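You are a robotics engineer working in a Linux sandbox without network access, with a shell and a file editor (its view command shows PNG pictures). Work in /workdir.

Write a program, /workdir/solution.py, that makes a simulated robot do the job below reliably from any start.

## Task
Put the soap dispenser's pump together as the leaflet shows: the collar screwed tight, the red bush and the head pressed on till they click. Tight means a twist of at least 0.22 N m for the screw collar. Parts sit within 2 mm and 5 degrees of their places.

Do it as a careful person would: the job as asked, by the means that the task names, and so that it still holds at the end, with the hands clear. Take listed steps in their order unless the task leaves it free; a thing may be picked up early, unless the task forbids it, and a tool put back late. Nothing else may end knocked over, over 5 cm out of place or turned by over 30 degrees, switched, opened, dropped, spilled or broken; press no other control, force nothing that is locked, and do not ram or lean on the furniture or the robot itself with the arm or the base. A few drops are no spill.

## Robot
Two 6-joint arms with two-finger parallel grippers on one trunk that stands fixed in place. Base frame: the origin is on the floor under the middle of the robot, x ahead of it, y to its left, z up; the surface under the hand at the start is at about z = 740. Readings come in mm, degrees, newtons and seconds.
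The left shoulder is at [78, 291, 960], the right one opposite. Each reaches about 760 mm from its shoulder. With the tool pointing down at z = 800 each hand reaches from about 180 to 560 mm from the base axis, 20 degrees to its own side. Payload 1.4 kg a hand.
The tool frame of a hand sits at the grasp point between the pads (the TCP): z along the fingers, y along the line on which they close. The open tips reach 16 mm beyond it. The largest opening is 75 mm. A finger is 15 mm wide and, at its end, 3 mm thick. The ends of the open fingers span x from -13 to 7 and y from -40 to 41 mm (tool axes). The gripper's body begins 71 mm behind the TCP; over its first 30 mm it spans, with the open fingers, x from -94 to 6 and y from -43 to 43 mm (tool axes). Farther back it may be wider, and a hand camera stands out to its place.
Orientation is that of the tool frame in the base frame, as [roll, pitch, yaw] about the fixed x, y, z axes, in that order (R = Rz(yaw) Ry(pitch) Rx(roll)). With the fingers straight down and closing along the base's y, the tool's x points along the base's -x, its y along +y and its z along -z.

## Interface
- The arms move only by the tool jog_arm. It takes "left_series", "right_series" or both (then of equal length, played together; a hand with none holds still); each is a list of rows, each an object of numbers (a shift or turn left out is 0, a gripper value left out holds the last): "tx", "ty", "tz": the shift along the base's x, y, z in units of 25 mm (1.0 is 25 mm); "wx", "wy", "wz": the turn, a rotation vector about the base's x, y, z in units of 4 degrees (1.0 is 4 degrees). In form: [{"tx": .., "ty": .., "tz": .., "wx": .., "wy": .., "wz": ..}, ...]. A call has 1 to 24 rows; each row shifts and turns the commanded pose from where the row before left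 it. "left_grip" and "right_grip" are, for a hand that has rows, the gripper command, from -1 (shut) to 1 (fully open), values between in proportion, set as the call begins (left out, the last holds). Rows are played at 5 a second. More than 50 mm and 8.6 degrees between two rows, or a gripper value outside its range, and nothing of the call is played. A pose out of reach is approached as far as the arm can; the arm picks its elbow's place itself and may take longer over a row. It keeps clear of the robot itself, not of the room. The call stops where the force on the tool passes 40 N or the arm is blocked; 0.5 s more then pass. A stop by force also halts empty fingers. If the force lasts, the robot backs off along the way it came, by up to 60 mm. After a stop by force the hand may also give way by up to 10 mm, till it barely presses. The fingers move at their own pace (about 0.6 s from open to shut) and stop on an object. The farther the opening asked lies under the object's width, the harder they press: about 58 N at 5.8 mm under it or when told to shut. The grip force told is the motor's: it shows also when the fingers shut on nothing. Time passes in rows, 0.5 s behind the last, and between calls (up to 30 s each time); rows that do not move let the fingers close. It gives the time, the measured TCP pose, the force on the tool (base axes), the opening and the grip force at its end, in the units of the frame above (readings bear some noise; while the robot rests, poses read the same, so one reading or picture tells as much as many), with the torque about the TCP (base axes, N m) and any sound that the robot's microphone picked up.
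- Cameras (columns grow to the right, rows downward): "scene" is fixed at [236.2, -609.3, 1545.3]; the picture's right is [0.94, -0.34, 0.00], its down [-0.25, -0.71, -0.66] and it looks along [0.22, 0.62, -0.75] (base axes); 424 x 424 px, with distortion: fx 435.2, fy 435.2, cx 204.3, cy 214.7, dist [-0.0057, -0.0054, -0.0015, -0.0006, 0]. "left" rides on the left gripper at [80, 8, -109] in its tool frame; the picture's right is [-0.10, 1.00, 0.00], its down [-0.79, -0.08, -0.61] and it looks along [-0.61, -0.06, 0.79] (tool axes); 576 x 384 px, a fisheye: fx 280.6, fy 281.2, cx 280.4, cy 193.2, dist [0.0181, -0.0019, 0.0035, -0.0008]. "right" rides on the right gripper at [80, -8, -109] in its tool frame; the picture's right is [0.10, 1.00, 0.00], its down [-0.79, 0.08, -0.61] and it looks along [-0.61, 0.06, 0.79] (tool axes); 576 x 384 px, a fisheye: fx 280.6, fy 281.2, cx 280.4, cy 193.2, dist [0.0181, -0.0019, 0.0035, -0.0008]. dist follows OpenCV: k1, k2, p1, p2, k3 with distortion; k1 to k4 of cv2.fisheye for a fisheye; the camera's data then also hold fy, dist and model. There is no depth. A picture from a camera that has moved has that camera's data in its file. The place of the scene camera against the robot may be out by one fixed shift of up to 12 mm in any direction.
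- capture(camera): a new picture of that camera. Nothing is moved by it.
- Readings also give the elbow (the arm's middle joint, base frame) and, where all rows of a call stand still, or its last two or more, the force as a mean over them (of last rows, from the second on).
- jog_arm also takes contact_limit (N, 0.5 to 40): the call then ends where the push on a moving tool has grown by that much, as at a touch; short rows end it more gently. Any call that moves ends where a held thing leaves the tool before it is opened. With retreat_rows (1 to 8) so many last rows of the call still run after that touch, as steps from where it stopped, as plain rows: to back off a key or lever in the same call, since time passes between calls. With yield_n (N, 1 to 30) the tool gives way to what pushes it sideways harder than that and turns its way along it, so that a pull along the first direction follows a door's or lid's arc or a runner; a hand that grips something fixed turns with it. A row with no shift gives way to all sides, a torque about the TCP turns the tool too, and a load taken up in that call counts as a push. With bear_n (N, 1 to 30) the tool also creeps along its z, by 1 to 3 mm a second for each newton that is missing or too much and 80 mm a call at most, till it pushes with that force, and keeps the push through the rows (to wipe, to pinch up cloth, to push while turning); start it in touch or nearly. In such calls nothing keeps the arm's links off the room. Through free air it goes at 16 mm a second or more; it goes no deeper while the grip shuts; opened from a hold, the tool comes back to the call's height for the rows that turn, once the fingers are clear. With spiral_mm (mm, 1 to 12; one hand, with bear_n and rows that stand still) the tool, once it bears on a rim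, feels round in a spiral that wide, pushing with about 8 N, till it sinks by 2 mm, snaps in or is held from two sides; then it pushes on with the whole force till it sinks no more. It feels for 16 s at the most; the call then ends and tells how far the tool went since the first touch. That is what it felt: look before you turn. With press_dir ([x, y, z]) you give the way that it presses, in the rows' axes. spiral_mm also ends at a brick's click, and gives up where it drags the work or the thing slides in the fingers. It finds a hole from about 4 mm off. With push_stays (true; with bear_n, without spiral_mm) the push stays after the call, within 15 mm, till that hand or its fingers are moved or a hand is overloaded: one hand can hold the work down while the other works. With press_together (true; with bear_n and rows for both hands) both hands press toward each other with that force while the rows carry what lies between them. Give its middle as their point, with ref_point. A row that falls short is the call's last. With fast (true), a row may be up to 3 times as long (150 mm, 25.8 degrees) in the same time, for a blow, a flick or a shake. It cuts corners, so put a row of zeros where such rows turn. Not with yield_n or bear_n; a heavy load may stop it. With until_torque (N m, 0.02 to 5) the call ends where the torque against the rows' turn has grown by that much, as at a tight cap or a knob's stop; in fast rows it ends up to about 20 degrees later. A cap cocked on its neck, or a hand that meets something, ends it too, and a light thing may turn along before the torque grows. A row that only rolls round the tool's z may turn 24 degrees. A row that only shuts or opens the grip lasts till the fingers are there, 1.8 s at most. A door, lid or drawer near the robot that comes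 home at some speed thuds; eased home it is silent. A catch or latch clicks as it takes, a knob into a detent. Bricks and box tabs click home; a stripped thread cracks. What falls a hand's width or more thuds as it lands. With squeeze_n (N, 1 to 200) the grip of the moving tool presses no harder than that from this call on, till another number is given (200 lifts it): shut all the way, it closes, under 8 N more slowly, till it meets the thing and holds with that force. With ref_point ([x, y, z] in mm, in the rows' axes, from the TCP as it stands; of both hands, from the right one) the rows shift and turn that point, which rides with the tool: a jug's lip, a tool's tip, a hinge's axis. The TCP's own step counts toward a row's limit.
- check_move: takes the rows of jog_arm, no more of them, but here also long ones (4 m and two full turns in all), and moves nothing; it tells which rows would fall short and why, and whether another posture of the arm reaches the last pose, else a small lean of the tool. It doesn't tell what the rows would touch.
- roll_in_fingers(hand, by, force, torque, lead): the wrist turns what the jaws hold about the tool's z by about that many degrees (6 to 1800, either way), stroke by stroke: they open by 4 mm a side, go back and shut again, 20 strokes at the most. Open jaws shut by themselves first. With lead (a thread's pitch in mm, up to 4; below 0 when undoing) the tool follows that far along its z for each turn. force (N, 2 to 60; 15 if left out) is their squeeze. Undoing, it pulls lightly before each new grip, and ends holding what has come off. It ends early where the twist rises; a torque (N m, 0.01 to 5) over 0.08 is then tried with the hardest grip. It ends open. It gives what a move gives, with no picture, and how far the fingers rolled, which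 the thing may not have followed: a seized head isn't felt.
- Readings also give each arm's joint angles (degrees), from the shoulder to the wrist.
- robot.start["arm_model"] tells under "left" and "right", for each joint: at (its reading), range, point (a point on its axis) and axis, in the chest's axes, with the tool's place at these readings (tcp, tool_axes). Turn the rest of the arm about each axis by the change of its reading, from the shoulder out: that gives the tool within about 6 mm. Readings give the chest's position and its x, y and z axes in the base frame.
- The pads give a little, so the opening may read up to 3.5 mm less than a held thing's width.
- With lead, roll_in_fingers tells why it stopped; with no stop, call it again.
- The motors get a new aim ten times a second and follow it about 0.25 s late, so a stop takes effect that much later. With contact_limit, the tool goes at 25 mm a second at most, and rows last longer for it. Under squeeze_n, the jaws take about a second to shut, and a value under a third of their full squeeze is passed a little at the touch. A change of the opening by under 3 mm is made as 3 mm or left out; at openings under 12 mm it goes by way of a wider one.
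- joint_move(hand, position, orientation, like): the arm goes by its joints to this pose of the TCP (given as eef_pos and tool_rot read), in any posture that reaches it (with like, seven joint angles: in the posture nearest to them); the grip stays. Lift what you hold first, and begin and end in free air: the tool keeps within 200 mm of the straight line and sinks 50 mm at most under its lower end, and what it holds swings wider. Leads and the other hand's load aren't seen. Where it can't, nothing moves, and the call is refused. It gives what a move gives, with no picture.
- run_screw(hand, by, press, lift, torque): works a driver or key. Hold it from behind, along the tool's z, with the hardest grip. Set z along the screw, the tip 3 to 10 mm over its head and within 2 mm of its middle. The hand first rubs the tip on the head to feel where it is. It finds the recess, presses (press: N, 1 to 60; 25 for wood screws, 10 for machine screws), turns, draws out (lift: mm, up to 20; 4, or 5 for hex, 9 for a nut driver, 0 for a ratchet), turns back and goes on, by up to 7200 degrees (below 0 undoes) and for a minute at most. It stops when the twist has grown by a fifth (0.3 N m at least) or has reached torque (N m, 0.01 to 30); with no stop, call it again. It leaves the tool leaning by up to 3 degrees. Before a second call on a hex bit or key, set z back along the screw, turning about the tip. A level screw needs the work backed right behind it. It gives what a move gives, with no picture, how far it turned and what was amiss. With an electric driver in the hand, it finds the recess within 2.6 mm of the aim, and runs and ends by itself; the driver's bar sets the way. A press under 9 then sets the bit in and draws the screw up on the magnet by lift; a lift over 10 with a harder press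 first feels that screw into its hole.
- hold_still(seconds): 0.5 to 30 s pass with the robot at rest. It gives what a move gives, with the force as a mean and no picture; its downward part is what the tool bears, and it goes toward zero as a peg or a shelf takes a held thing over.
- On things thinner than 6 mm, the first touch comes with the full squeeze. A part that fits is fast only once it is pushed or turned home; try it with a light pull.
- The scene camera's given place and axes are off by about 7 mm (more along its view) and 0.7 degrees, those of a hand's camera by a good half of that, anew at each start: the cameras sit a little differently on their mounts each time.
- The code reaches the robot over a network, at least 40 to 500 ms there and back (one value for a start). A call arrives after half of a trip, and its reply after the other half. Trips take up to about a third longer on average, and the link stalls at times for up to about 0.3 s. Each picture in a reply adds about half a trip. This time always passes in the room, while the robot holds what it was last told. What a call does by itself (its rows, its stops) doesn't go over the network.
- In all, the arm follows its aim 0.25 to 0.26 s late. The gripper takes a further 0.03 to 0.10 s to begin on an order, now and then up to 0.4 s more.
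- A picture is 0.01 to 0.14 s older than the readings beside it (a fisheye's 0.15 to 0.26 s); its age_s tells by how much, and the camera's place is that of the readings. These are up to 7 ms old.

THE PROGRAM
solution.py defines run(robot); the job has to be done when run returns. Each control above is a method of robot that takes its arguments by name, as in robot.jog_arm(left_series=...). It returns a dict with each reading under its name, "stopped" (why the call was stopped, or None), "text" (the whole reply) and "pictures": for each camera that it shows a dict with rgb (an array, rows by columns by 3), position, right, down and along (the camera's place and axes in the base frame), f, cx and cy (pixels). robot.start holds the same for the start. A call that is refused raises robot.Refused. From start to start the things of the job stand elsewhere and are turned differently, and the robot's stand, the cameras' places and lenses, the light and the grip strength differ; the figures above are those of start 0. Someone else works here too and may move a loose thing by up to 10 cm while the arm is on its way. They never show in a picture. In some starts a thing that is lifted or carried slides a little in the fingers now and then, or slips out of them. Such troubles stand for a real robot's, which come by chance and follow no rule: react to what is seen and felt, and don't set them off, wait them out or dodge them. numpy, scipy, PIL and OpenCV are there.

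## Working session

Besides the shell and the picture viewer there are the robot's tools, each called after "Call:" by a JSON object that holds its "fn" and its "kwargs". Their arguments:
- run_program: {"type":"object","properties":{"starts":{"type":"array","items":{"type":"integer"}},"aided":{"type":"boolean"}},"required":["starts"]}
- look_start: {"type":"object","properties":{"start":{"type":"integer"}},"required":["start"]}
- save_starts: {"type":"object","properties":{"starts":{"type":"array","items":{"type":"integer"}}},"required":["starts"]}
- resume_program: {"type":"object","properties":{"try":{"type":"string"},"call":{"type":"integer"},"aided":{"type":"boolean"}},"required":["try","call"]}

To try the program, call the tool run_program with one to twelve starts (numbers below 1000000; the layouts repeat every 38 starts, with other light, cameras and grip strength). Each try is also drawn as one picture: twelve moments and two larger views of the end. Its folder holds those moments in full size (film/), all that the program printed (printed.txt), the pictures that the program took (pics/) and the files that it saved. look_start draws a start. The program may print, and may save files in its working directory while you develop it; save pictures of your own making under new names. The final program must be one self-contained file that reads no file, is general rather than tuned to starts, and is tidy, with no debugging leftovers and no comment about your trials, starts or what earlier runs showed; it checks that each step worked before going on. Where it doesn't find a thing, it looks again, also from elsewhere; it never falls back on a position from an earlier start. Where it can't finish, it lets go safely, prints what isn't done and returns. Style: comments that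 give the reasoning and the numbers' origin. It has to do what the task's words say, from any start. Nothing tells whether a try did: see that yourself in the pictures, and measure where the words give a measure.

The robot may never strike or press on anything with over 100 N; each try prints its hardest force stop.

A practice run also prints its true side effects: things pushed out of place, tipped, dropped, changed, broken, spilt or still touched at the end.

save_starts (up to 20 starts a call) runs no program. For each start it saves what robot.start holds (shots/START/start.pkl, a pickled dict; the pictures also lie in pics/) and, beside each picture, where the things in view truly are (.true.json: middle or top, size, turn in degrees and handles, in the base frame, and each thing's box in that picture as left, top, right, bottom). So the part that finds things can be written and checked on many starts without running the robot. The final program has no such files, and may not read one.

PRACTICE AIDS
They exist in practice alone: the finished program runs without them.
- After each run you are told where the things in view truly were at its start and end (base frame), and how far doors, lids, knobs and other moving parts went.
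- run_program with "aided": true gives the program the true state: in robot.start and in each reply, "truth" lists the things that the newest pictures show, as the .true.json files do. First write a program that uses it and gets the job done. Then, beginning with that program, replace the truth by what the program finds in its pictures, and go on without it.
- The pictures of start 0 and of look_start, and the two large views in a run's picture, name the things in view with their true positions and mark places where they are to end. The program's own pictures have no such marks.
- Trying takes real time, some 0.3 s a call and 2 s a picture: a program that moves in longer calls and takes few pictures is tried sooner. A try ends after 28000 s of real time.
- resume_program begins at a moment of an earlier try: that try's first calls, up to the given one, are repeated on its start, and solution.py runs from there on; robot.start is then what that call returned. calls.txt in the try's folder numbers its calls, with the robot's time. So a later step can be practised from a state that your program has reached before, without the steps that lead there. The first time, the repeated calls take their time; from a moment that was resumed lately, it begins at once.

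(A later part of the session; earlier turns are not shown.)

```bash
cd /workdir; cat src/k_fit.py; cat src/e_belief.py
```

```text
# ======================================================================================
# Putting a part in.
# ======================================================================================

# For each part, as heights of its foot above the bottle's: where it is brought to, the rims that it
# must pass (whose, and where), where it is let go, and where it then rests.
Seat = collections.namedtuple('Seat', 'above rims free rest')
BARREL = 77.6
MOUTH, STEM = BARREL + 80.2, 197
SEATS = {'ring': Seat(172, [('bottle', 142)], 138.5, 136),
         'barrel': Seat(176, [('ring', 146)], BARREL + 6, BARREL),
         'tube': Seat(MOUTH + 30, [('barrel', MOUTH), ('barrel', MOUTH - 60)], MOUTH - 62, 24),
         'ball': Seat(MOUTH + 30, [('barrel', MOUTH)], MOUTH + 4, 89),
         'spring': Seat(MOUTH + 30, [('barrel', MOUTH)], MOUTH - 20, 94),
         'piston': Seat(MOUTH + 30, [('barrel', MOUTH)], MOUTH - 18, 130),
         'bush': Seat(STEM + 30, [('piston', STEM), ('barrel', MOUTH)], MOUTH - 2, MOUTH - 5.8),
         'collar': Seat(STEM + 22, [('bottle', 149.5)], 140, 135),
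         'head': Seat(STEM + 30, [('piston', STEM)], STEM - 3, STEM - 12)}

PRESSED = ('bush', 'head')
# How far above its seat a part may be measured and yet count as down on it.
SLIGHT = {'ring': 2, 'barrel': 2.5, 'piston': 3, 'bush': 0.8, 'collar': 3, 'head': 1.2}


class Gone(Trouble):
    """The bottle, or a part that was put on it, doesn't show where it should."""

    def __init__(self, name):
        super().__init__('the %s is not to be seen in its place' % name)
        self.name = name


def on_axis(belief, host, height):
    """The point at a height above the bottle's foot that lies over the top of the host."""
    top = carry(belief.at(host), max(solid.high for solid in SHAPES[host]) * EZ)
    return np.r_[top[:2], belief.at('bottle')[2, 3] + height]


def watch(helper, heights, postures):
    """Brings a hand's camera to where it sees the bottle's axis at these heights from the side,
    clear of the other arm's postures."""
    points = helper.belief.at('bottle')[:3, 3] + np.outer(heights, EZ)
    own = bearing(helper, points[0])
    for span, distances, dips in ((30, (150, 180, 220), (15, 25, 35)), (60, (180, 220, 270), (15, 30, 45))):
        q = vantage(helper, points, own + np.arange(-span, span + 1, 15), own, distances, dips, avoid=postures)
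        if q is not None:
            travel(helper, q, opening=OPEN)
            if not look(helper, ['bottle'])['bottle']:
                raise Gone('bottle')
            return
    raise Trouble('no place for the second camera')


def foot_levers(arm):
    """How far the load's foot moves in the room for one degree of each joint."""
    foot = arm.belief.values[arm.load][:3, 3]
    return arm.tool[:3, :3] @ (adjoint(pose(-foot)) @ joint_levers(arm.q))[:3]


def foot_height(arm):
    return arm.belief.at(arm.load)[2, 3] - arm.belief.at('bottle')[2, 3]


def wiggle(arm, radius):
    """Draws the load twice round a spiral while it bears lightly on a rim, so that it finds the
    hole.  The wrist gives 5 mm to a newton, so the load's own circles are much smaller."""
    aim, steps = arm.aim, np.arange(22)
    spiral = (radius + steps[:, None] / 7) * np.c_[np.cos(0.6 * steps), np.sin(0.6 * steps)]
    aims = np.tile(aim, (24, 1))
    aims[:22, 3:5] += spiral @ np.linalg.inv(foot_levers(arm)[:2, 3:5]).T
    arm.play(aims)


def sight(arm, *hosts):
    """Looks at the load and its host with both cameras."""
    about = [arm.load, *hosts]
    found = [look(eye, about, steady=['spring']) for eye in (arm, arm.other)]
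    for name in about:
        if not any(f[name] for f in found):
            raise Trouble('the %s is not to be seen in the hand' % name) if name == arm.load else Gone(name)


def line_up(arm, R, host, rim):
    """Brings the load's foot just over a rim, till both cameras agree that it is there.  Returns
    how far the foot moves for one degree of the shoulder."""
    belief = arm.belief
    arm.line(upright_at(arm, R, on_axis(belief, host, rim + 9)), 6, free=False)
    for enough in (0.4, 0.6, 0.7, 0.9, 1.2):
        sight(arm, host)
        way, foot = foot_levers(arm)[:, 1], belief.values[arm.load][:3, 3]
        goal = upright_at(arm, R, on_axis(belief, host, rim) + 4.5 * way / way[2])
        if arm.settle(goal, foot, across=enough, along=2.5, tilt=1.5, axis=unit(way), tries=0):
            break
        arm.settle(goal, foot, across=0.4, along=1.8, tilt=1.0, axis=unit(way))
    log('   lined up', enough, belief.at(arm.load)[:3, 3] - on_axis(belief, host, rim), 'tilt %.1f' % angle(belief.at(arm.load)[:3, 2], EZ))
    return way


def enter(arm, R, host, rim, depth):
    """Dips the load in past a rim.  One that skids off over the rim is lined up anew."""
    belief, name = arm.belief, arm.load
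    for skid in (2, 4, 8):
        way = line_up(arm, R, host, rim)
        # The ball is let fall from here.  Fingertips that followed it into the bore would catch there.
        if depth <= 0:
            return
        # The shoulder alone takes it down, as every joint that moves adds to the scatter.
        arm.step_joints(np.eye(6)[1] * (rim - depth - 1.5 - foot_height(arm)) / way[2])
        for radius in (2, 5, 5, None):
            off = belief.at(name)[:3, 3] - on_axis(belief, host, rim)
            log('   dipped', off, arm.force)
            if off[2] < max(0.3 * depth, 1) - depth:
                return
            if radius is None or norm(off[:2]) > skid:
                break
            wiggle(arm, radius)
    raise Trouble('the %s does not go into the %s' % (name, host))


def lower(arm, R, host, height):
    """Takes the load straight down, in steps so short that a snag pushes with a few newtons only.
    Returns whether it got there."""
    step, stalls = 6, 0
    while foot_height(arm) > height + 2.5 and stalls < 3:
        before = foot_height(arm)
        aim = max(before - step, height)
        arm.line(upright_at(arm, R, on_axis(arm.belief, host, aim)), 5, free=False)
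        log('   lower', arm.belief.at(arm.load)[:3, 3] - on_axis(arm.belief, host, aim), arm.force)
        step = min(step + 3, 15)
        if foot_height(arm) > aim + 3:
            step = 6
            wiggle(arm, 2)
        stalls += foot_height(arm) > before - 1.5
    return stalls < 3


def insert(arm):
    """Brings the load over the bottle and as far in as the fingers can take it."""
    belief, name = arm.belief, arm.load
    above, rims, free, _ = SEATS[name]
    (host, first), (_, last) = rims[0], rims[-1]
    R = choose_heading(arm, on_axis(belief, host, free), above - free, [name, 'bottle'])
    postures = arm.motors_for(np.array([upright_at(arm, R, on_axis(belief, host, h)) for h in (above, last, free)]))
    watch(arm.other, (min(first, MOUTH) - 25, first, above - 10), postures)
    travel(arm, postures[0])
    sight(arm)
    for host, rim in rims:
        if (rim < first or name == 'collar') and not lower(arm, R, host, rim + 9):
            raise Trouble('the %s is stuck' % name)
        if not held_well(arm):
            raise Trouble('the %s has slid in the fingers' % name)
        # Fingers that came down farther on the part than they should would meet the rim.
        stop = free + max(HOLDS[name][0] - 0.5 - fingertips(arm), 0)
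        enter(arm, R, host, rim, min(4.5, rim - stop))
    # What sticks well inside is better let go: drawing it out again would lift the barrel with it.
    if not lower(arm, R, host, stop):
        arm.relax()
        sight(arm)
        if foot_height(arm) > rim - 6:
            raise Trouble('the %s is stuck' % name)
    log('   in', belief.at(name)[:3, 3] - on_axis(belief, host, free), arm.force)
    look(arm.other, [name])


def press(arm):
    """Pushes the load straight down, harder and harder, till it clicks."""
    q = arm.q
    for force in (4, 8, 12, 16, 20, 25, 30):
        if not arm.clicked:
            aim = q + arm.strain_for(q, force)
            arm.play([*ramp_to(arm.aim, aim, 5), aim, aim, aim])
            log('   press', force, arm.force, arm.belief.at(arm.load)[:3, 3], arm.q - q)
    arm.play(ramp_to(arm.aim, arm.q, 8))


def stand_on_axis(belief, name, height, play):
    """Takes it that a part stands upright over its host, `play` mm about a height."""
    R = (inverse(belief.at('bottle')) @ belief.at(name if name in belief.values else 'bottle'))[:3, :3]
    x, y, _ = carry(inverse(belief.at('bottle')), on_axis(belief, SEATS[name].rims[-1][0], height))
    belief.put(name, pose((x, y, height), swing(R[:, 2], EZ) @ R), spread(0.6, 0.6, play, 1.5, 1.5, 5), 'bottle')


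def jiggle(arms):
    """A part may hang in the barrel by friction alone.  Rocking the barrel in the neck frees it."""
    arm = take_hold(arms, 'barrel')
    wiggle(arm, 4)
    release(arm, 'bottle', spread(0.5, 0.5, 0.3, 0.5, 0.5, 1), 60)


def peer(arms, name):
    """Looks straight down the barrel's bore.  Returns whether a part shows in it, and whether
    it lies at the bottom.

    The floor there has a third of the wall's light or less.  The tube's cup makes it yellow: red
    exceeds blue by half of their sum.  The ball makes it grey, with a black gap round it at 7 mm
    from the axis.  The spring's coils hide that gap and are thrice as light as the floor."""
    belief = arms[0].belief
    mouth, floor = on_axis(belief, 'barrel', MOUTH), on_axis(belief, 'barrel', SEATS['spring'].rest)
    for arm in arms:
        own = bearing(arm, mouth)
        q = vantage(arm, np.array([mouth, floor]), own + np.arange(-60, 61, 20), own, (150, 175, 200), (90,))
        if q is not None:
            make_way(arm, q[None])
            travel(arm, q, opening=OPEN)
            view = arm.photo()
            if not any(look(arm, ['barrel', 'bottle'], view).values()):
                raise Gone('bottle')
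            rings = [[turn(a * EZ) @ (radius, 0, 0) for a in range(0, 360, 15)] for radius in (3, 7, 10)]
            spots = carry(inverse(camera_of(view)), on_axis(belief, 'barrel', SEATS['spring'].rest) + rings)
            colours = sample(view.rgb, view.pixel(spots))
            (red, _, blue), (middle, edge, wall) = colours[0].mean(0), np.median(colours.mean(2), 1)
            yellow = (red - blue) / (red + blue + 2) > 0.25
            log('   peer', name, '%.2f' % ((red - blue) / (red + blue + 2)), middle, edge, wall)
            inside = {'tube': yellow, 'ball': not yellow, 'spring': edge > 1.4 * middle}[name]
            return inside, name != 'tube' or middle < 0.4 * wall
    raise Trouble('no place to look down the barrel from')


def seated(arms, name):
    """Whether a part sits in its place.  If it shows elsewhere on the bottle, the belief has it
    there; if it shows nowhere, it is forgotten."""
    belief, (_, _, free, rest) = arms[0].belief, SEATS[name]
    sunk = name in ('tube', 'ball', 'spring')
    stand_on_axis(belief, name, free if sunk else (2 * rest + free) / 3, 1.5 if sunk else (free - rest) / 2)
    found = [look(eye, ['bottle', name], steady=['spring']) for eye in arms]
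    if not any(f['bottle'] and f[name] is not None for f in found):
        travel(arms[1], HOME[arms[1].side])
        watch(arms[0], (120, STEM), arms[1].q[None])
        found[0] = look(arms[0], [name], steady=['spring'])
    found = [f[name] for f in found]
    height, tilt = belief.values[name][2, 3], angle(belief.at(name)[:3, 2], EZ)
    log('   seated', name, found, belief.values[name][:3, 3], 'tilt %.1f' % tilt)
    if sunk and not all(found):
        inside, down = peer(arms, name)
        if inside:
            stand_on_axis(belief, name, rest if down else height, 0.5)
            return down
    if not (all if name == 'spring' else any)(found):
        belief.forget(name)
        return False
    clicked = name in PRESSED and any(arm.clicked for arm in arms)
    return not sunk and (clicked or height < rest + SLIGHT[name] and tilt < 6)


# ======================================================================================
# The arms' build, and the belief about where everything truly is.
# ======================================================================================

TABLE = 740.0
SIDES = ('left', 'right')
SHOULDERS = {'left': (60, 300, 960), 'right': (60, -300, 960)}
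# From robot.start['arm_model']: for each joint the offset that leads to it, its axis and its
# built-in bend.  The joints are base, shoulder, elbow, wrist pitch, wrist yaw and roll.
LINKS = [((0, 0, 0), 2, 0), ((20, 0, 0), 1, 0), ((0, 0, 264), 1, -13.76),
         ((0, 0, 252.24), 1, 13.76), ((0, 0, 74), 0, 0), ((0, 0, 0), 2, 0)]
TOOL = pose((44, 0, 166.3))
# The joints' ranges, less a few degrees; the elbow is also kept off its straight position.
RANGES = np.array([(-140, 140), (-80, 110), (42, 168), (-84, 84), (-84, 84), (-113, 113)])
MOUNTS = {'left': pose((80, 8, -109), turn((-28.50, -31.35, 91.73))),
          'right': pose((80, -8, -109), turn((-30.61, -27.72, 81.03)))}
# Half the slack between each motor and its link, measured with the hand cameras.
SLACK = np.array([0.11, 0.025, 0.0, 0.03, 0.085, 0.03])


def links(q):
    """The frames behind the six joints and the tool's frame, from the arm's base.  q may be a stack."""
    T, frames = np.eye(4), []
    for j, (offset, axis, bend) in enumerate(LINKS):
        a, u, v = np.radians(q[..., j] + bend), (axis + 1) % 3, (axis + 2) % 3
        step = np.zeros(q.shape[:-1] + (4, 4)) + pose(offset)
        step[..., u, u] = step[..., v, v] = np.cos(a)
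        step[..., v, u], step[..., u, v] = np.sin(a), -np.sin(a)
        T = T @ step
        frames.append(T)
    return np.stack(frames + [T @ TOOL], -3)


def joints_for(T):
    """The joint angles for tool poses given from the arm's base; NaN where out of reach."""
    R = T[..., :3, :3]
    x, y, z = np.moveaxis(T[..., :3, 3] - R @ TOOL[:3, 3], -1, 0)
    base = np.arctan2(y, x)
    c, s = np.cos(base)[..., None], np.sin(base)[..., None]
    ahead, aside = c * R[..., 0, :] + s * R[..., 1, :], c * R[..., 1, :] - s * R[..., 0, :]
    dip = np.arctan2(ahead[..., 2], R[..., 2, 2]) % (2 * np.pi)
    upper, fore, wrist = (LINKS[j][0][2] for j in (2, 3, 4))
    r, z = np.hypot(x, y) - LINKS[1][0][0] - wrist * np.sin(dip), z - wrist * np.cos(dip)
    cosine = (r * r + z * z - upper ** 2 - fore ** 2) / (2 * upper * fore)
    elbow = np.arccos(np.where(np.abs(cosine) < 1, cosine, np.nan))
    shoulder = np.arctan2(r, z) - np.arctan2(fore * np.sin(elbow), upper + fore * np.cos(elbow))
    q = [base, shoulder, elbow, dip - shoulder - elbow, -np.arcsin(np.clip(aside[..., 2], -1, 1)),
         np.arctan2(aside[..., 0], aside[..., 1])]
    return np.degrees(np.stack(q, -1)) - [bend for _, _, bend in LINKS]


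def adjoint(T):
    """Turns a nudge of the frame T into the same motion as a nudge of the frame T is given in."""
    A = np.kron(np.eye(2), T[:3, :3])
    A[:3, 3:] = np.radians(np.cross(T[:3, 3], T[:3, :3].T).T)
    return A


def joint_levers(q):
    """The nudge of the tool for one degree of each joint."""
    frames = links(q)
    back = inverse(frames[6])
    return np.array([adjoint(back @ frames[j])[:, 3 + LINKS[j][1]] for j in range(6)]).T


def error_terms(q):
    """How an arm's 16 joint errors add to its motors' angles: six fixed offsets, the droop of the
    four loaded joints (as the sine of their link's lean), and six that wander as the arm moves."""
    lean = np.radians(np.cumsum(q[..., 1:4], -1))
    A = np.zeros(q.shape + (16,)) + np.c_[np.eye(6), np.zeros((6, 4)), np.eye(6)]
    A[..., [1, 2, 3], [6, 7, 8]] = np.sin(lean)
    A[..., 4, 9] = -np.sin(np.radians(q[..., 4])) * np.cos(lean[..., 2])
    return A


def spread(*deviations):
    return np.diag(np.square(np.array(deviations, float)))


class Known:
    """A pose T, and by J how it is nudged by an error in each number of the belief."""

    def __init__(self, T, J):
        self.T, self.J = T, J

    def __matmul__(self, other):
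        if isinstance(other, Known):
            return Known(self.T @ other.T, adjoint(inverse(other.T)) @ self.J + other.J)
        return Known(self.T @ other, adjoint(inverse(other)) @ self.J)

    def seen_from(self, other):
        return Known(inverse(other.T), -adjoint(other.T) @ other.J) @ self


class Belief:
    """One Kalman filter over the arms' errors, the cameras' mounts and the things' poses.

    The readings are several millimetres and degrees off, and the parts fit within one; so every
    picture is used to learn the arms along with the things.  A thing's pose is kept in the frame
    that it moves with: the room's, a hand's or another thing's."""

    WANDER = np.array([0.07, 0.05, 0.05, 0.08, 0.08, 0.08])     # what the model leaves unexplained

    def __init__(self, things):
        names = [side + what for side in SIDES for what in (' base', ' mount', ' joints')] + list(things)
        ends = np.cumsum([16 if name.endswith('joints') else 6 for name in names])
        self.slots = {name: slice(a, b) for name, a, b in zip(names, np.r_[0, ends], ends)}
        self.cov = np.zeros((ends[-1], ends[-1]))
        self.values, self.frames = {}, {}
        self.motors, self.slack = {}, {side: np.zeros(6) for side in SIDES}
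        # The deviations are those of the arms and mounts from one setting-up to the next.
        for side in SIDES:
            self.put(side + ' base', pose(SHOULDERS[side]), spread(8, 5, 4, 0.4, 0.9, 0.4))
            self.put(side + ' mount', MOUNTS[side], spread(2.5, 2.5, 5, 0.35, 0.35, 0.35))
            slot = self.slots[side + ' joints']
            self.values[side + ' joints'] = np.r_[np.zeros(6), 0.2, 0.1, 0.3, 0.3, np.zeros(6)]
            self.cov[slot, slot] = spread(0.8, 0.8, 0.8, 2.5, 2.5, 2.5, 0.4, 0.4, 0.4, 0.4, *self.WANDER)

    def fixed(self, T):
        return Known(T, np.zeros((6, len(self.cov))))

    def own(self, name):
        return Known(self.values[name], np.eye(len(self.cov))[self.slots[name]])

    def put(self, name, known, noise, frame='room'):
        """Sets a pose (plain or Known) within a frame, with added noise in its own axes."""
        known, slot = known if isinstance(known, Known) else self.fixed(known), self.slots[name]
        across = known.J @ self.cov
        within = across @ known.J.T + noise
        self.cov[slot], self.cov[:, slot] = across, across.T
        self.cov[slot, slot] = within
        self.values[name], self.frames[name] = known.T, frame

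    def attach(self, name, frame, noise):
        self.put(name, self.where(name).seen_from(self.where(frame)), noise, frame)

    def loosen(self, name, noise):
        self.cov[self.slots[name], self.slots[name]] += noise

    def forget(self, name):
        self.values.pop(name, None)
        self.frames.pop(name, None)

    def chain(self, name):
        """A thing's name, then those of the frames that it moves with; the last is None if it is lost."""
        return [name] if name in (*SIDES, 'room', None) else [name, *self.chain(self.frames.get(name))]

    def true_joints(self, side, q):
        return q + error_terms(q) @ self.values[side + ' joints']

    def where(self, name):
        """The Known pose in the room of a thing, or of a hand's tool."""
        if name == 'room':
            return self.fixed(np.eye(4))
        if name not in SIDES:
            return self.where(self.frames[name]) @ self.own(name)
        q = self.true_joints(name, self.motors[name]) + self.slack[name]
        arm = self.fixed(links(q)[6])
        arm.J[:, self.slots[name + ' joints']] = joint_levers(q) @ error_terms(self.motors[name])
        return self.own(name + ' base') @ arm

    def at(self, name):
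        """The same as a plain pose."""
        if name == 'room':
            return np.eye(4)
        if name not in SIDES:
            return self.at(self.frames[name]) @ self.values[name]
        return self.values[name + ' base'] @ links(self.true_joints(name, self.motors[name]) + self.slack[name])[6]

    def camera(self, side):
        return self.where(side) @ self.own(side + ' mount')

    def doubt(self, known):
        return known.J @ self.cov @ known.J.T

    def learn(self, known, info, pull):
        """Takes in a measured nudge of a Known pose, as its information and information * nudge."""
        gain = self.cov @ known.J.T @ np.linalg.inv(np.eye(6) + info @ self.doubt(known))
        step = gain @ pull
        self.cov = self.cov - gain @ info @ known.J @ self.cov
        self.cov = (self.cov + self.cov.T) / 2
        for name, value in self.values.items():
            mine = step[self.slots[name]]
            self.values[name] = nudge(value, mine) if value.ndim == 2 else value + mine

    def move(self, side, q):
        """Takes in the motors' new angles.  The links trail them by the slack."""
        change = q - self.motors.get(side, q)
        slack = np.clip(self.slack[side] - change, -SLACK, SLACK)
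        self.shake(side, 1 - np.exp(-norm(change) / 25), 0.3 * np.abs(slack - self.slack[side]))
        self.motors[side], self.slack[side] = q, slack

    def shake(self, side, share, extra=0.0):
        """Forgets a share of the arm's wandering errors."""
        end = self.slots[side + ' joints'].stop
        slot, kept = slice(end - 6, end), 1 - share
        self.values[side + ' joints'][-6:] *= kept
        self.cov[slot] *= kept
        self.cov[:, slot] *= kept
        self.cov[slot, slot] += np.diag((1 - kept ** 2) * self.WANDER ** 2 + extra ** 2)
```

```bash
cd /workdir; cat src/i_find.py; cat tmp/r2.py
```

```text
# ======================================================================================
# Finding things.  Pictures from several places are laid over each other as a map seen from
# above: what really is at the map's height adds up, and the leaflet's drawings, the arms'
# shadows and the background do not.
# ======================================================================================

CELL = 3.0
MAP = np.stack(np.meshgrid(np.arange(170, 800, CELL), np.arange(-660, 660, CELL), indexing='ij'), -1)
BOARDS = ('long', 'short')
# Where the left hand takes its pictures of the table (x, y, z, heading, pitch); the right mirrors it.
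SURVEY = [(300, 300, 1040, 0, 12), (250, 390, 1000, 30, 0), (400, 430, 1000, -50, 20),
          (410, 280, 1030, 0, 15), (420, 130, 1020, -25, 15), (300, 120, 1020, -15, 3)]
HOLDERS = {'tube': (128, 0, 0), 'piston': (64, 0, 0)}


def camera_of(view):
    arm = view.arm
    return arm.frames(view.q)[6] @ arm.belief.values[arm.side + ' mount']


def bodies_in(view, skip):
    """The hands and the known things, as (solids, pose) in the camera's frame."""
    belief, back = view.arm.belief, inverse(camera_of(view))
    own, other = view.hands
    return [(own, inverse(belief.values[view.arm.side + ' mount']))] + [
        (solids, back @ T) for solids, T in [other, *standing(belief, skip)]]


def uncovered(view, bodies):
    """A mask of the pixels that show none of the bodies.  Of a board's top only the rim counts."""
    mask = np.ones(view.light.shape, np.uint8)
    for solids, T in bodies:
        for solid in solids:
            points = carry(T, solid.edges[0][::3])
            points = points[unit(points)[:, 2] > 0.2]
            pixels = view.pixel(points).astype(np.int32)
            if solid.colour == 'wood' and isinstance(solid, Block):
                mask[tuple(pixels[view.shows(pixels)].T[::-1])] = 0
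            elif len(points):
                cv2.fillConvexPoly(mask, cv2.convexHull(pixels), 0)
    return cv2.erode(mask, disc(7))


def ground(belief, spots, skip=()):
    """The height of the table, or of a board, at each (x, y)."""
    points = np.insert(spots, 2, TABLE + 6, -1)
    on = [SHAPES[name][0].distance(carry(inverse(belief.at(name)), points)) < 0
          for name in BOARDS if name in belief.values and name not in skip]
    return TABLE + 12 * np.any(on, 0) + 0 * points[..., 2]


def chart(views, colour, height, skip=()):
    """How much each cell of the map, at a height above the ground, looks like a colour."""
    cells = np.dstack([MAP, ground(views[0].arm.belief, MAP) + height])
    total, weights = 0, 1e-6
    for view in views:
        points = carry(inverse(camera_of(view)), cells)
        pixels = view.pixel(points)
        free = view.shows(pixels) * sample(uncovered(view, bodies_in(view, skip)), pixels)
        if colour == 'steel':
            like = sample(view.wires().likeness(colour), pixels)
        else:
            like = sample(view.likeness(colour), pixels)
        if colour in ('white', 'grey'):
            # These differ from the table only by being lighter or darker than what is round them.
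            light = sample(np.log(view.soft.mean(2) + 10), pixels) * (1 if colour == 'white' else -1)
            like = like * ramp(cv2.morphologyEx(light, cv2.MORPH_TOPHAT, disc(13)), 0.03, 0.25)
        weight = free * (400 / norm(points)) ** 2
        total, weights = total + weight * like, weights + weight
    return (total / (weights + 0.3)).astype(np.float32)


def find_slab(picture, length, width):
    """The pose on the table in which a rectangle stands out best from a map, and its contrast."""
    coarse = cv2.blur(picture, (2, 2))[::2, ::2]
    offsets = np.stack(np.meshgrid(*[np.arange(-41, 42) * 2 * CELL] * 2, indexing='ij'), -1)
    best = (-np.inf,)
    for yaw in range(0, 180, 3):
        R = turn(yaw * EZ)
        beyond = (np.abs(offsets @ R[:2, :2]) - (length / 2, width / 2)).max(-1)
        inside, border = beyond < 0, (beyond >= 0) & (beyond < 24)
        score = cv2.filter2D(coarse, -1, inside / inside.sum() - border / border.sum(), borderType=cv2.BORDER_REPLICATE)
        if score.max() > best[0]:
            best = score.max(), pose(np.r_[MAP[::2, ::2].reshape(-1, 2)[score.argmax()], TABLE], R)
    return best[::-1]


def rough_fit(view, name):
    """A fit of a board with a long reach: each point of its outline is drawn to the best step from
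    wood to no wood within 30 pixels.  Teaches the belief, and returns (points that were
    already within 5 pixels, points in sight)."""
    belief = view.arm.belief
    belief.move(view.arm.side, view.q)
    seen, bodies = belief.where(name).seen_from(belief.camera(view.arm.side)), bodies_in(view, BOARDS)
    outline = Outline(view, SHAPES[name][:1], seen.T, bodies, 4.0, on_rim)
    if outline.count < 20:
        return 0, 0
    pixels, normals, J = outline.project(seen.T)
    t = np.arange(-36, 37)
    line = pixels[:, None] + normals[:, None] * t[:, None]
    wood = outline.likeness(line)
    bare = (1 - wood) * view.shows(line) * sample(uncovered(view, bodies), line)
    step = (cv2.blur(wood, (7, 1))[:, 3:-9] * cv2.blur(bare, (7, 1))[:, 9:-3]) * (1 - np.abs(t[6:-6]) / 100)
    misses, found = t[6:-6][step.argmax(1)], step.max(1) > 0.35
    slack = spread(5, 5, 5, 1.5, 1.5, 1.5)
    prior, left = np.linalg.inv(belief.doubt(seen) + slack), 0 * misses
    for scale in (16, 8, 4, 4):
        weighed = J.T * found / (1 + (left / scale) ** 2) ** 2 / 6 ** 2
        left = misses - J @ np.linalg.solve(weighed @ J + prior, weighed @ misses)
    belief.learn(seen, *discounted(weighed @ J, weighed @ misses, slack))
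    return np.sum(found & (np.abs(misses) < 5)), outline.count


def find_boards(arms, views):
    """Finds the two boards, and learns the arms' errors from how the pictures show them."""
    belief, now = arms[0].belief, [arm.q for arm in arms]
    wood, slabs = chart(views, 'wood', 12), []
    for _ in BOARDS:
        T, contrast = find_slab(wood, 290, 88)
        if contrast < 0.2:
            raise Trouble('the drying boards are not to be found')
        wood *= SHAPES['long'][0].distance(carry(inverse(T), np.insert(MAP, 2, TABLE + 6, -1))) > 15
        slabs.append(T)

    # Which board is which shows in its length.  The first fits start far off, so each round
    # hands on its poses, but not its trust in them.
    blank, trials = copy.deepcopy((belief.values, belief.cov)), []
    for order in (slabs, slabs[::-1]):
        belief.values = copy.deepcopy(blank[0])
        for _ in range(4):
            belief.cov = blank[1].copy()
            for name, T in zip(BOARDS, order):
                belief.put(name, belief.values.get(name, T), spread(25, 25, 0.1, 0.1, 0.1, 3))
            share = np.divide(*np.sum([rough_fit(view, name) for view in views for name in BOARDS], 0))
        log('rough', share)
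        trials.append((share, belief.values, belief.cov))
    _, belief.values, belief.cov = max(trials, key=lambda trial: trial[0])

    def support(name, T):
        belief.put(name, T, 0)
        share = refine(nearest(views, T.T[:3, 3], 5), name, T.T, spread(2, 2, 2, 0.5, 0.5, 0.5))[1]
        log('support', name, share)
        return share

    def calibrate(mm):
        slack = spread(*[mm] * 3, *[mm / 4] * 3)
        for view in views:
            belief.move(view.arm.side, view.q)
            for name in BOARDS:
                seen, fit = fit_thing(view.arm, view, name, slack)
                if fit.count > 60 and fit.share > 0.7 and fit.surprise < 4:
                    belief.learn(seen, *discounted(fit.info, fit.pull, slack))

    # Which way round each lies shows in its pegs.
    for name in BOARDS:
        half = pose(R=turn(180 * EZ))
        if support(name, belief.own(name)) > support(name, belief.own(name) @ half):
            belief.put(name, belief.own(name) @ half, 0)
    calibrate(2)
    calibrate(0.5)
    for arm, q in zip(arms, now):
        belief.move(arm.side, q)


def nearest(views, point, count):
    """The views that show a point from the least distance."""
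    rated = []
    for view in views:
        local = carry(inverse(camera_of(view)), [point])
        if view.shows(view.pixel(local), 15)[0] and not hidden(local, np.zeros(3), bodies_in(view, SHAPES))[0]:
            rated.append((norm(local[0]), view))
    return [view for _, view in sorted(rated, key=lambda pair: pair[0])[:count]]


def lowest(name, T):
    """The lowest point of a thing, in its own frame."""
    points = np.vstack([solid.edges[0] for solid in SHAPES[name]])
    return points[np.argmin(points @ T[2, :3])]


def floors_near(belief, name, spot):
    """The heights that a thing near a spot may rest on: it may overhang a board's edge."""
    return np.unique(ground(belief, spot + square([-12, 0, 12]), [name]))


def resting(belief, name, T):
    """As a measurement (information, pull): a thing's lowest point is on the table or a board."""
    point = lowest(name, T)
    *spot, height = carry(T, point)
    H = np.r_[T[2, :3], np.radians(np.cross(point, T[2, :3]))] / 0.5
    return np.outer(H, H), H * min(floors_near(belief, name, spot) - height, key=abs) / 0.5


def refine(views, name, T, doubt):
    """Fits a resting thing's pose to several views together.  Each camera's place counts as known
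    to a millimetre or so.  Returns the pose, the share of its outline that is found, and how
    closely the outline lies on edges of its colour."""
    slack, prior, guess = spread(1, 1, 1, 0.3, 0.3, 0.3), np.linalg.inv(doubt), T
    scenes = [(view, inverse(camera_of(view)), bodies_in(view, [name])) for view in views]
    for stage in range(4):
        fits = [Fit(view, SHAPES[name], back @ T, doubt + slack, bodies) for view, back, bodies in scenes]
        terms = [discounted(fit.info, fit.pull, slack) for fit in fits if fit.share > 0.45]
        if not terms:
            return T, 0, 0
        info, pull = map(sum, zip(*terms, *[resting(views[0].arm.belief, name, T)] * (stage > 0)))
        doubt = np.linalg.inv(info + prior)
        T = nudge(T, doubt @ (pull - prior @ gap(guess, T)))
    count = sum(fit.count for fit in fits) + 10
    return T, *np.sum([(fit.share * fit.count, fit.closeness() * fit.count) for fit in fits if fit.count], 0) / count


def find_leaflet(views):
    """Its print is full of thin lines, like the spring.  The map shows them behind its lower edge."""
    T, contrast = find_slab(chart(views, 'steel', 0), 420, 60)
    T = T @ pose(R=turn((90 if T[0, 1] > 0 else -90) * EZ)) @ pose(-30 * EX)
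    T, share, _ = refine(nearest(views, T[:3, 3], 6), 'leaflet', T, spread(5, 25, 0.1, 0.1, 0.1, 2))
    log('leaflet', contrast, share)
    return T


def attitudes(name):
    """The ways in which a part may lie, as one list of rotations for each tilt.  They are some 30
    degrees apart; long parts cannot lean, but need finer steps round the vertical."""
    if name in ('ring', 'bush', 'collar', 'head'):
        leans = [(tilt, max(1, round(12 * np.sin(np.radians(tilt))))) for tilt in range(0, 181, 30)]
    else:
        leans = [(0, 1)] + [(87, 24)] * (name != 'ball') + [(180, 1)] * (name == 'barrel')
    return [[turn(360 * k / count * EZ) @ turn(tilt * EY) @ turn(spin * EZ) for k in range(count)
             for spin in range(0, 360, 360 if name != 'head' else 24 if count > 1 else 12)] for tilt, count in leans]


def middle_of(name):
    return (max(solid.high for solid in SHAPES[name] if isinstance(solid, Round)) / 2) * EZ


def spots_of(views, name, skip):
    """Where the map shows a part's colour, at the height of its middle as it stands or lies; and
    where it was before, or else its holder on the long board."""
    belief, solid, peaks = views[0].arm.belief, SHAPES[name][name == 'bottle'], []
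    for height in (solid.middle[2], solid.radius)[:1 + (solid.middle[2] > 15)]:
        picture = cv2.GaussianBlur(chart(views, solid.colour, height, skip), (0, 0), 0.7 * solid.radius / CELL)
        tops = picture == cv2.dilate(picture, disc(11))
        peaks += zip(picture[tops], MAP[tops])
    spots = ([carry(belief.at(name), middle_of(name))[:2]] if name in belief.values else
             [carry(belief.at('long'), HOLDERS[name])[:2]] if name in HOLDERS else [])
    for strength, spot in sorted(peaks, key=lambda peak: -peak[0])[:4]:
        if strength > 0.5 * max(peak[0] for peak in peaks) and all(norm(spot - other) > 12 for other in spots):
            spots.append(spot)
    return spots


def likeliest(views, name, turns, spot):
    """Of the rotations, resting on the table or a board near a spot, the pose whose outline fits
    the views best.  Each view in turn weeds out two thirds."""
    solids, middle, floors = SHAPES[name], middle_of(name), floors_near(views[0].arm.belief, name, spot)
    reach = 8 + middle[2] / 3
    shifts = np.array([(x, y, z) for x, y in square(np.linspace(-reach, reach, 13)) for z in floors - floors[-1]])
    poses = [pose(np.r_[spot, 0] - R @ middle, R) for R in turns]
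    rated = [[shifted(T, (floors[-1] - carry(T, lowest(name, T))[2]) * EZ), 0 * shifts[:, 0], 10] for T in poses]
    for view in views:
        back, bodies = inverse(camera_of(view)), bodies_in(view, [name])
        for entry in rated:
            T, centre = back @ entry[0], carry(entry[0], middle)
            outline = Outline(view.wires() if name == 'spring' else view, solids, T, bodies, 4.0, on_rim)
            if outline.count > 3:
                moves = view.pixel(carry(back, centre + shifts)) - view.pixel(carry(back, centre))
                entry[1] += outline.count * outline.match(*outline.project(T)[:2], moves, 2.0)
                entry[2] += outline.count
        rated = sorted(rated, key=lambda entry: -entry[1].max() / entry[2])[:max(4, len(rated) // 3)]
    T, score, count = rated[0]
    return score.max() / count, shifted(T, shifts[score.argmax()])


def recognise(views, name):
    """The pose in which a part fits the views best, and the share of its outline found there."""
    belief, middle, colour = views[0].arm.belief, adjoint(pose(middle_of(name))), SHAPES[name][0].colour
    # The map masks other things only where they could be taken for this one.
    skip = [other for other in SEATS if colour in HUES and SHAPES[other][0].colour != colour]
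    rated, found = [], [(np.eye(4), 0, 0)]
    for spot in spots_of(views, name, [name, *skip, *BOARDS * (name != 'spring')]):
        near = nearest(views, np.r_[spot, TABLE + 25], 3)
        if near:
            rated += [(*likeliest(near, name, turns, spot), near) for turns in attitudes(name)]
    for score, T, near in rated:
        if score > 0.7 * max(entry[0] for entry in rated):
            lean = 1 if abs(T[2, 2]) > 0.99 else 12
            found.append(refine(near, name, T, middle @ spread(2.5, 2.5, 2.5, lean, lean, 12) @ middle.T))
            log('      try', name, T[:3, 3], '%.2f' % score, angle(T[:3, 2], EZ).round(), '->', angle(found[-1][0][:3, 2], EZ).round(), '%.2f' % found[-1][1], '%.2f' % found[-1][2])
    return max(found, key=lambda entry: entry[1] + 2 * entry[2])[:2]


def lay(belief, name, T):
    """Takes in that a part rests at about this pose.  What stands nearly upright stands quite so,
    but for the tube, which hangs by its cup, and the piston: these have play in their holders."""
    flat, middle = abs(T[2, 2]) > np.cos(np.radians(6)), adjoint(pose(middle_of(name)))
    belief.put(name, T, middle @ spread(2, 2, 2, *[2 if flat else 5] * 2, 4) @ middle.T)
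    if flat and name not in HOLDERS:
        level(belief, name)
    if not (flat and name == 'tube'):
        belief.learn(belief.where(name), *resting(belief, name, belief.at(name)))


def level(belief, name):
    known = belief.where(name)
    R = known.T[:3, :3]
    H = np.c_[np.zeros((2, 3)), R[:2]] / 0.1
    belief.learn(known, H.T @ H, H.T @ turn_vector(swing(R[:, 2], np.sign(R[2, 2]) * EZ))[:2] / 0.1)


def survey(arms, aside=0):
    """Pictures of the whole table, from places that are above anything on it.  `aside` turns them all."""
    views = []
    for arm, mirror in zip(arms, (1, -1)):
        travel(arm.other, HOME[arm.other.side])
        for x, y, z, heading, pitch in SURVEY:
            T = pose(np.subtract((x, mirror * y, z), SHOULDERS[arm.side]), hand_turn(mirror * (heading + aside), pitch))
            travel(arm, joints_for(T), opening=None if arm.load else OPEN)
            views.append(arm.photo())
            if not arm.load:
                learn_mount(arm, views[-1])
            look(arm, landmarks(arm.belief), views[-1])
    return views


def search(views):
    """Looks for all parts that are missing.  The spring comes last, as any edge resembles it."""
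    belief = views[0].arm.belief
    for name in ('bottle', 'barrel', 'collar', 'head', 'ring', 'bush', 'ball', 'tube', 'piston', 'spring'):
        if name not in belief.values:
            T, share = recognise(views, name)
            log('   search', name, '%.2f' % share, T[:3, 3], angle(T[:3, 2], EZ).round())
            if share > 0.6:
                lay(belief, name, T)
            for view in views:
                view.maps.clear()


def close_looks(arms, name, aside):
    """Two near pictures of a thing, from about `aside` degrees to the left and right."""
    belief, views = arms[0].belief, []
    middle = carry(belief.at(name), middle_of(name))
    reach = SHAPES[name][0].radius * 0.7
    points = middle + [(0, 0, 0), *np.c_[square([-reach, reach]), [0] * 4], (0, 0, SHAPES[name][0].extent / 2)]
    if name in HOLDERS and belief.at(name)[2, 2] > 0.9:
        points = points + 32 * EZ * (points[:, 2:] == middle[2])
    # A thing that leans on a board has some of these points inside the board.
    points[:, 2] = np.maximum(points[:, 2], ground(belief, points[:, :2]) + 3)
    distances = np.array((140, 170, 200, 240)) + (80 if name == 'bottle' else 0)
    able = sorted((arm for arm in arms if not arm.load), key=lambda arm: norm(middle - SHOULDERS[arm.side]))
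    for bodies, arm, way in itertools.product((standing(belief, [name]), ()), able, (1, -1)):
        own = bearing(arm, middle)
        q = vantage(arm, points, own + way * np.arange(10, 111, 20), own + way * aside, distances, (30, 40, 50, 65), bodies)
        if q is not None:
            make_way(arm, q[None])
            travel(arm, q, opening=OPEN)
            views.append(arm.photo())
            look(arm, landmarks(belief, name), views[-1])
            if len(views) == 2:
                break
    return views


def locate(arms, name):
    """Makes sure where a thing is on the table, and how it lies."""
    belief = arms[0].belief
    for aside, good in ((35, 0.76), (60, 0.72), (20, 0.68), (45, 0.64), (75, 0.6)):
        if name not in belief.values:
            search(survey(arms, (aside - 35) / 3))
        if name in belief.values:
            before, views = carry(belief.at(name), middle_of(name)), close_looks(arms, name, aside)
            T, share = recognise(views, name) if views else (None, 0)
            log('   locate', name, len(views), '%.2f' % share)
            if share < 0.55:
                belief.forget(name)
                continue
            lay(belief, name, T)
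            if share > good and norm(carry(T, middle_of(name)) - before) < 25:
                look(views[-1].arm, [name], views[-1])
                return
    raise Trouble('the %s is not to be found' % name)
import sys; sys.path.insert(0,'/workdir')
import numpy as np, tools_dev, pickle, cv2, itertools
np.set_printoptions(suppress=True,precision=1,linewidth=200)
tools_dev.load(globals()); exec(open('/workdir/tools_replay.py').read())
cases=pickle.load(open('/workdir/tmp/ringcases.pkl','rb')); out=[]
for run,n,side,op,a,b in cases:
    p=pickle.load(open(a[0],'rb')); s=saved(b)
    held=inverse(p['tools'][side][0])@p['things']['ring']; tool=inverse(s['camera'])@s['tools'][side][0]
    bl=s['blockers']('ring'); v=s['view']
    base=spread(.7,.7,.7,1,1,1)
    f0=Fit(v,SHAPES['ring'],tool@held,base+finger_noise(held,1,2,1.5,8,4,5),bl)
    pivot=pose(13*EZ); A=adjoint(inverse(held)@pivot); N=base+A@spread(1,2,1.5,6,4,5)@A.T
    best=None
    for rx,ry in itertools.product((-24,-12,0,12,24),(-12,0,12)):
        T0=tool@pivot@pose(R=turn(np.array([rx,ry,0.])))@inverse(pivot)@held
        f=Fit(v,SHAPES['ring'],T0,N,bl)
        if f.count and (best is None or f.share>best.share): best=f
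    def desc(T):
        M=inverse(pivot)@inverse(tool)@T@inverse(held)@pivot; H=inverse(tool)@T
        sw=turn_vector(swing(held[:3,2],H[:3,2])); c=inverse(pivot)@pose(R=turn(sw))  
        wall=carry(inverse(held),13*EZ); w=carry(H,np.zeros(3))+turn(sw)@held[:3,:3]@wall-13*EZ
        return np.r_[w,sw*np.array([np.sign(held[1,3]),1,np.sign(held[1,3])])]
    print(run[:3]+run[9:].ljust(4),n,'op %.1f'%op,'up' if held[2,2]<0 else 'DN','%.2f'%f0.share,desc(f0.T),'%.2f'%best.share,desc(best.T))
```

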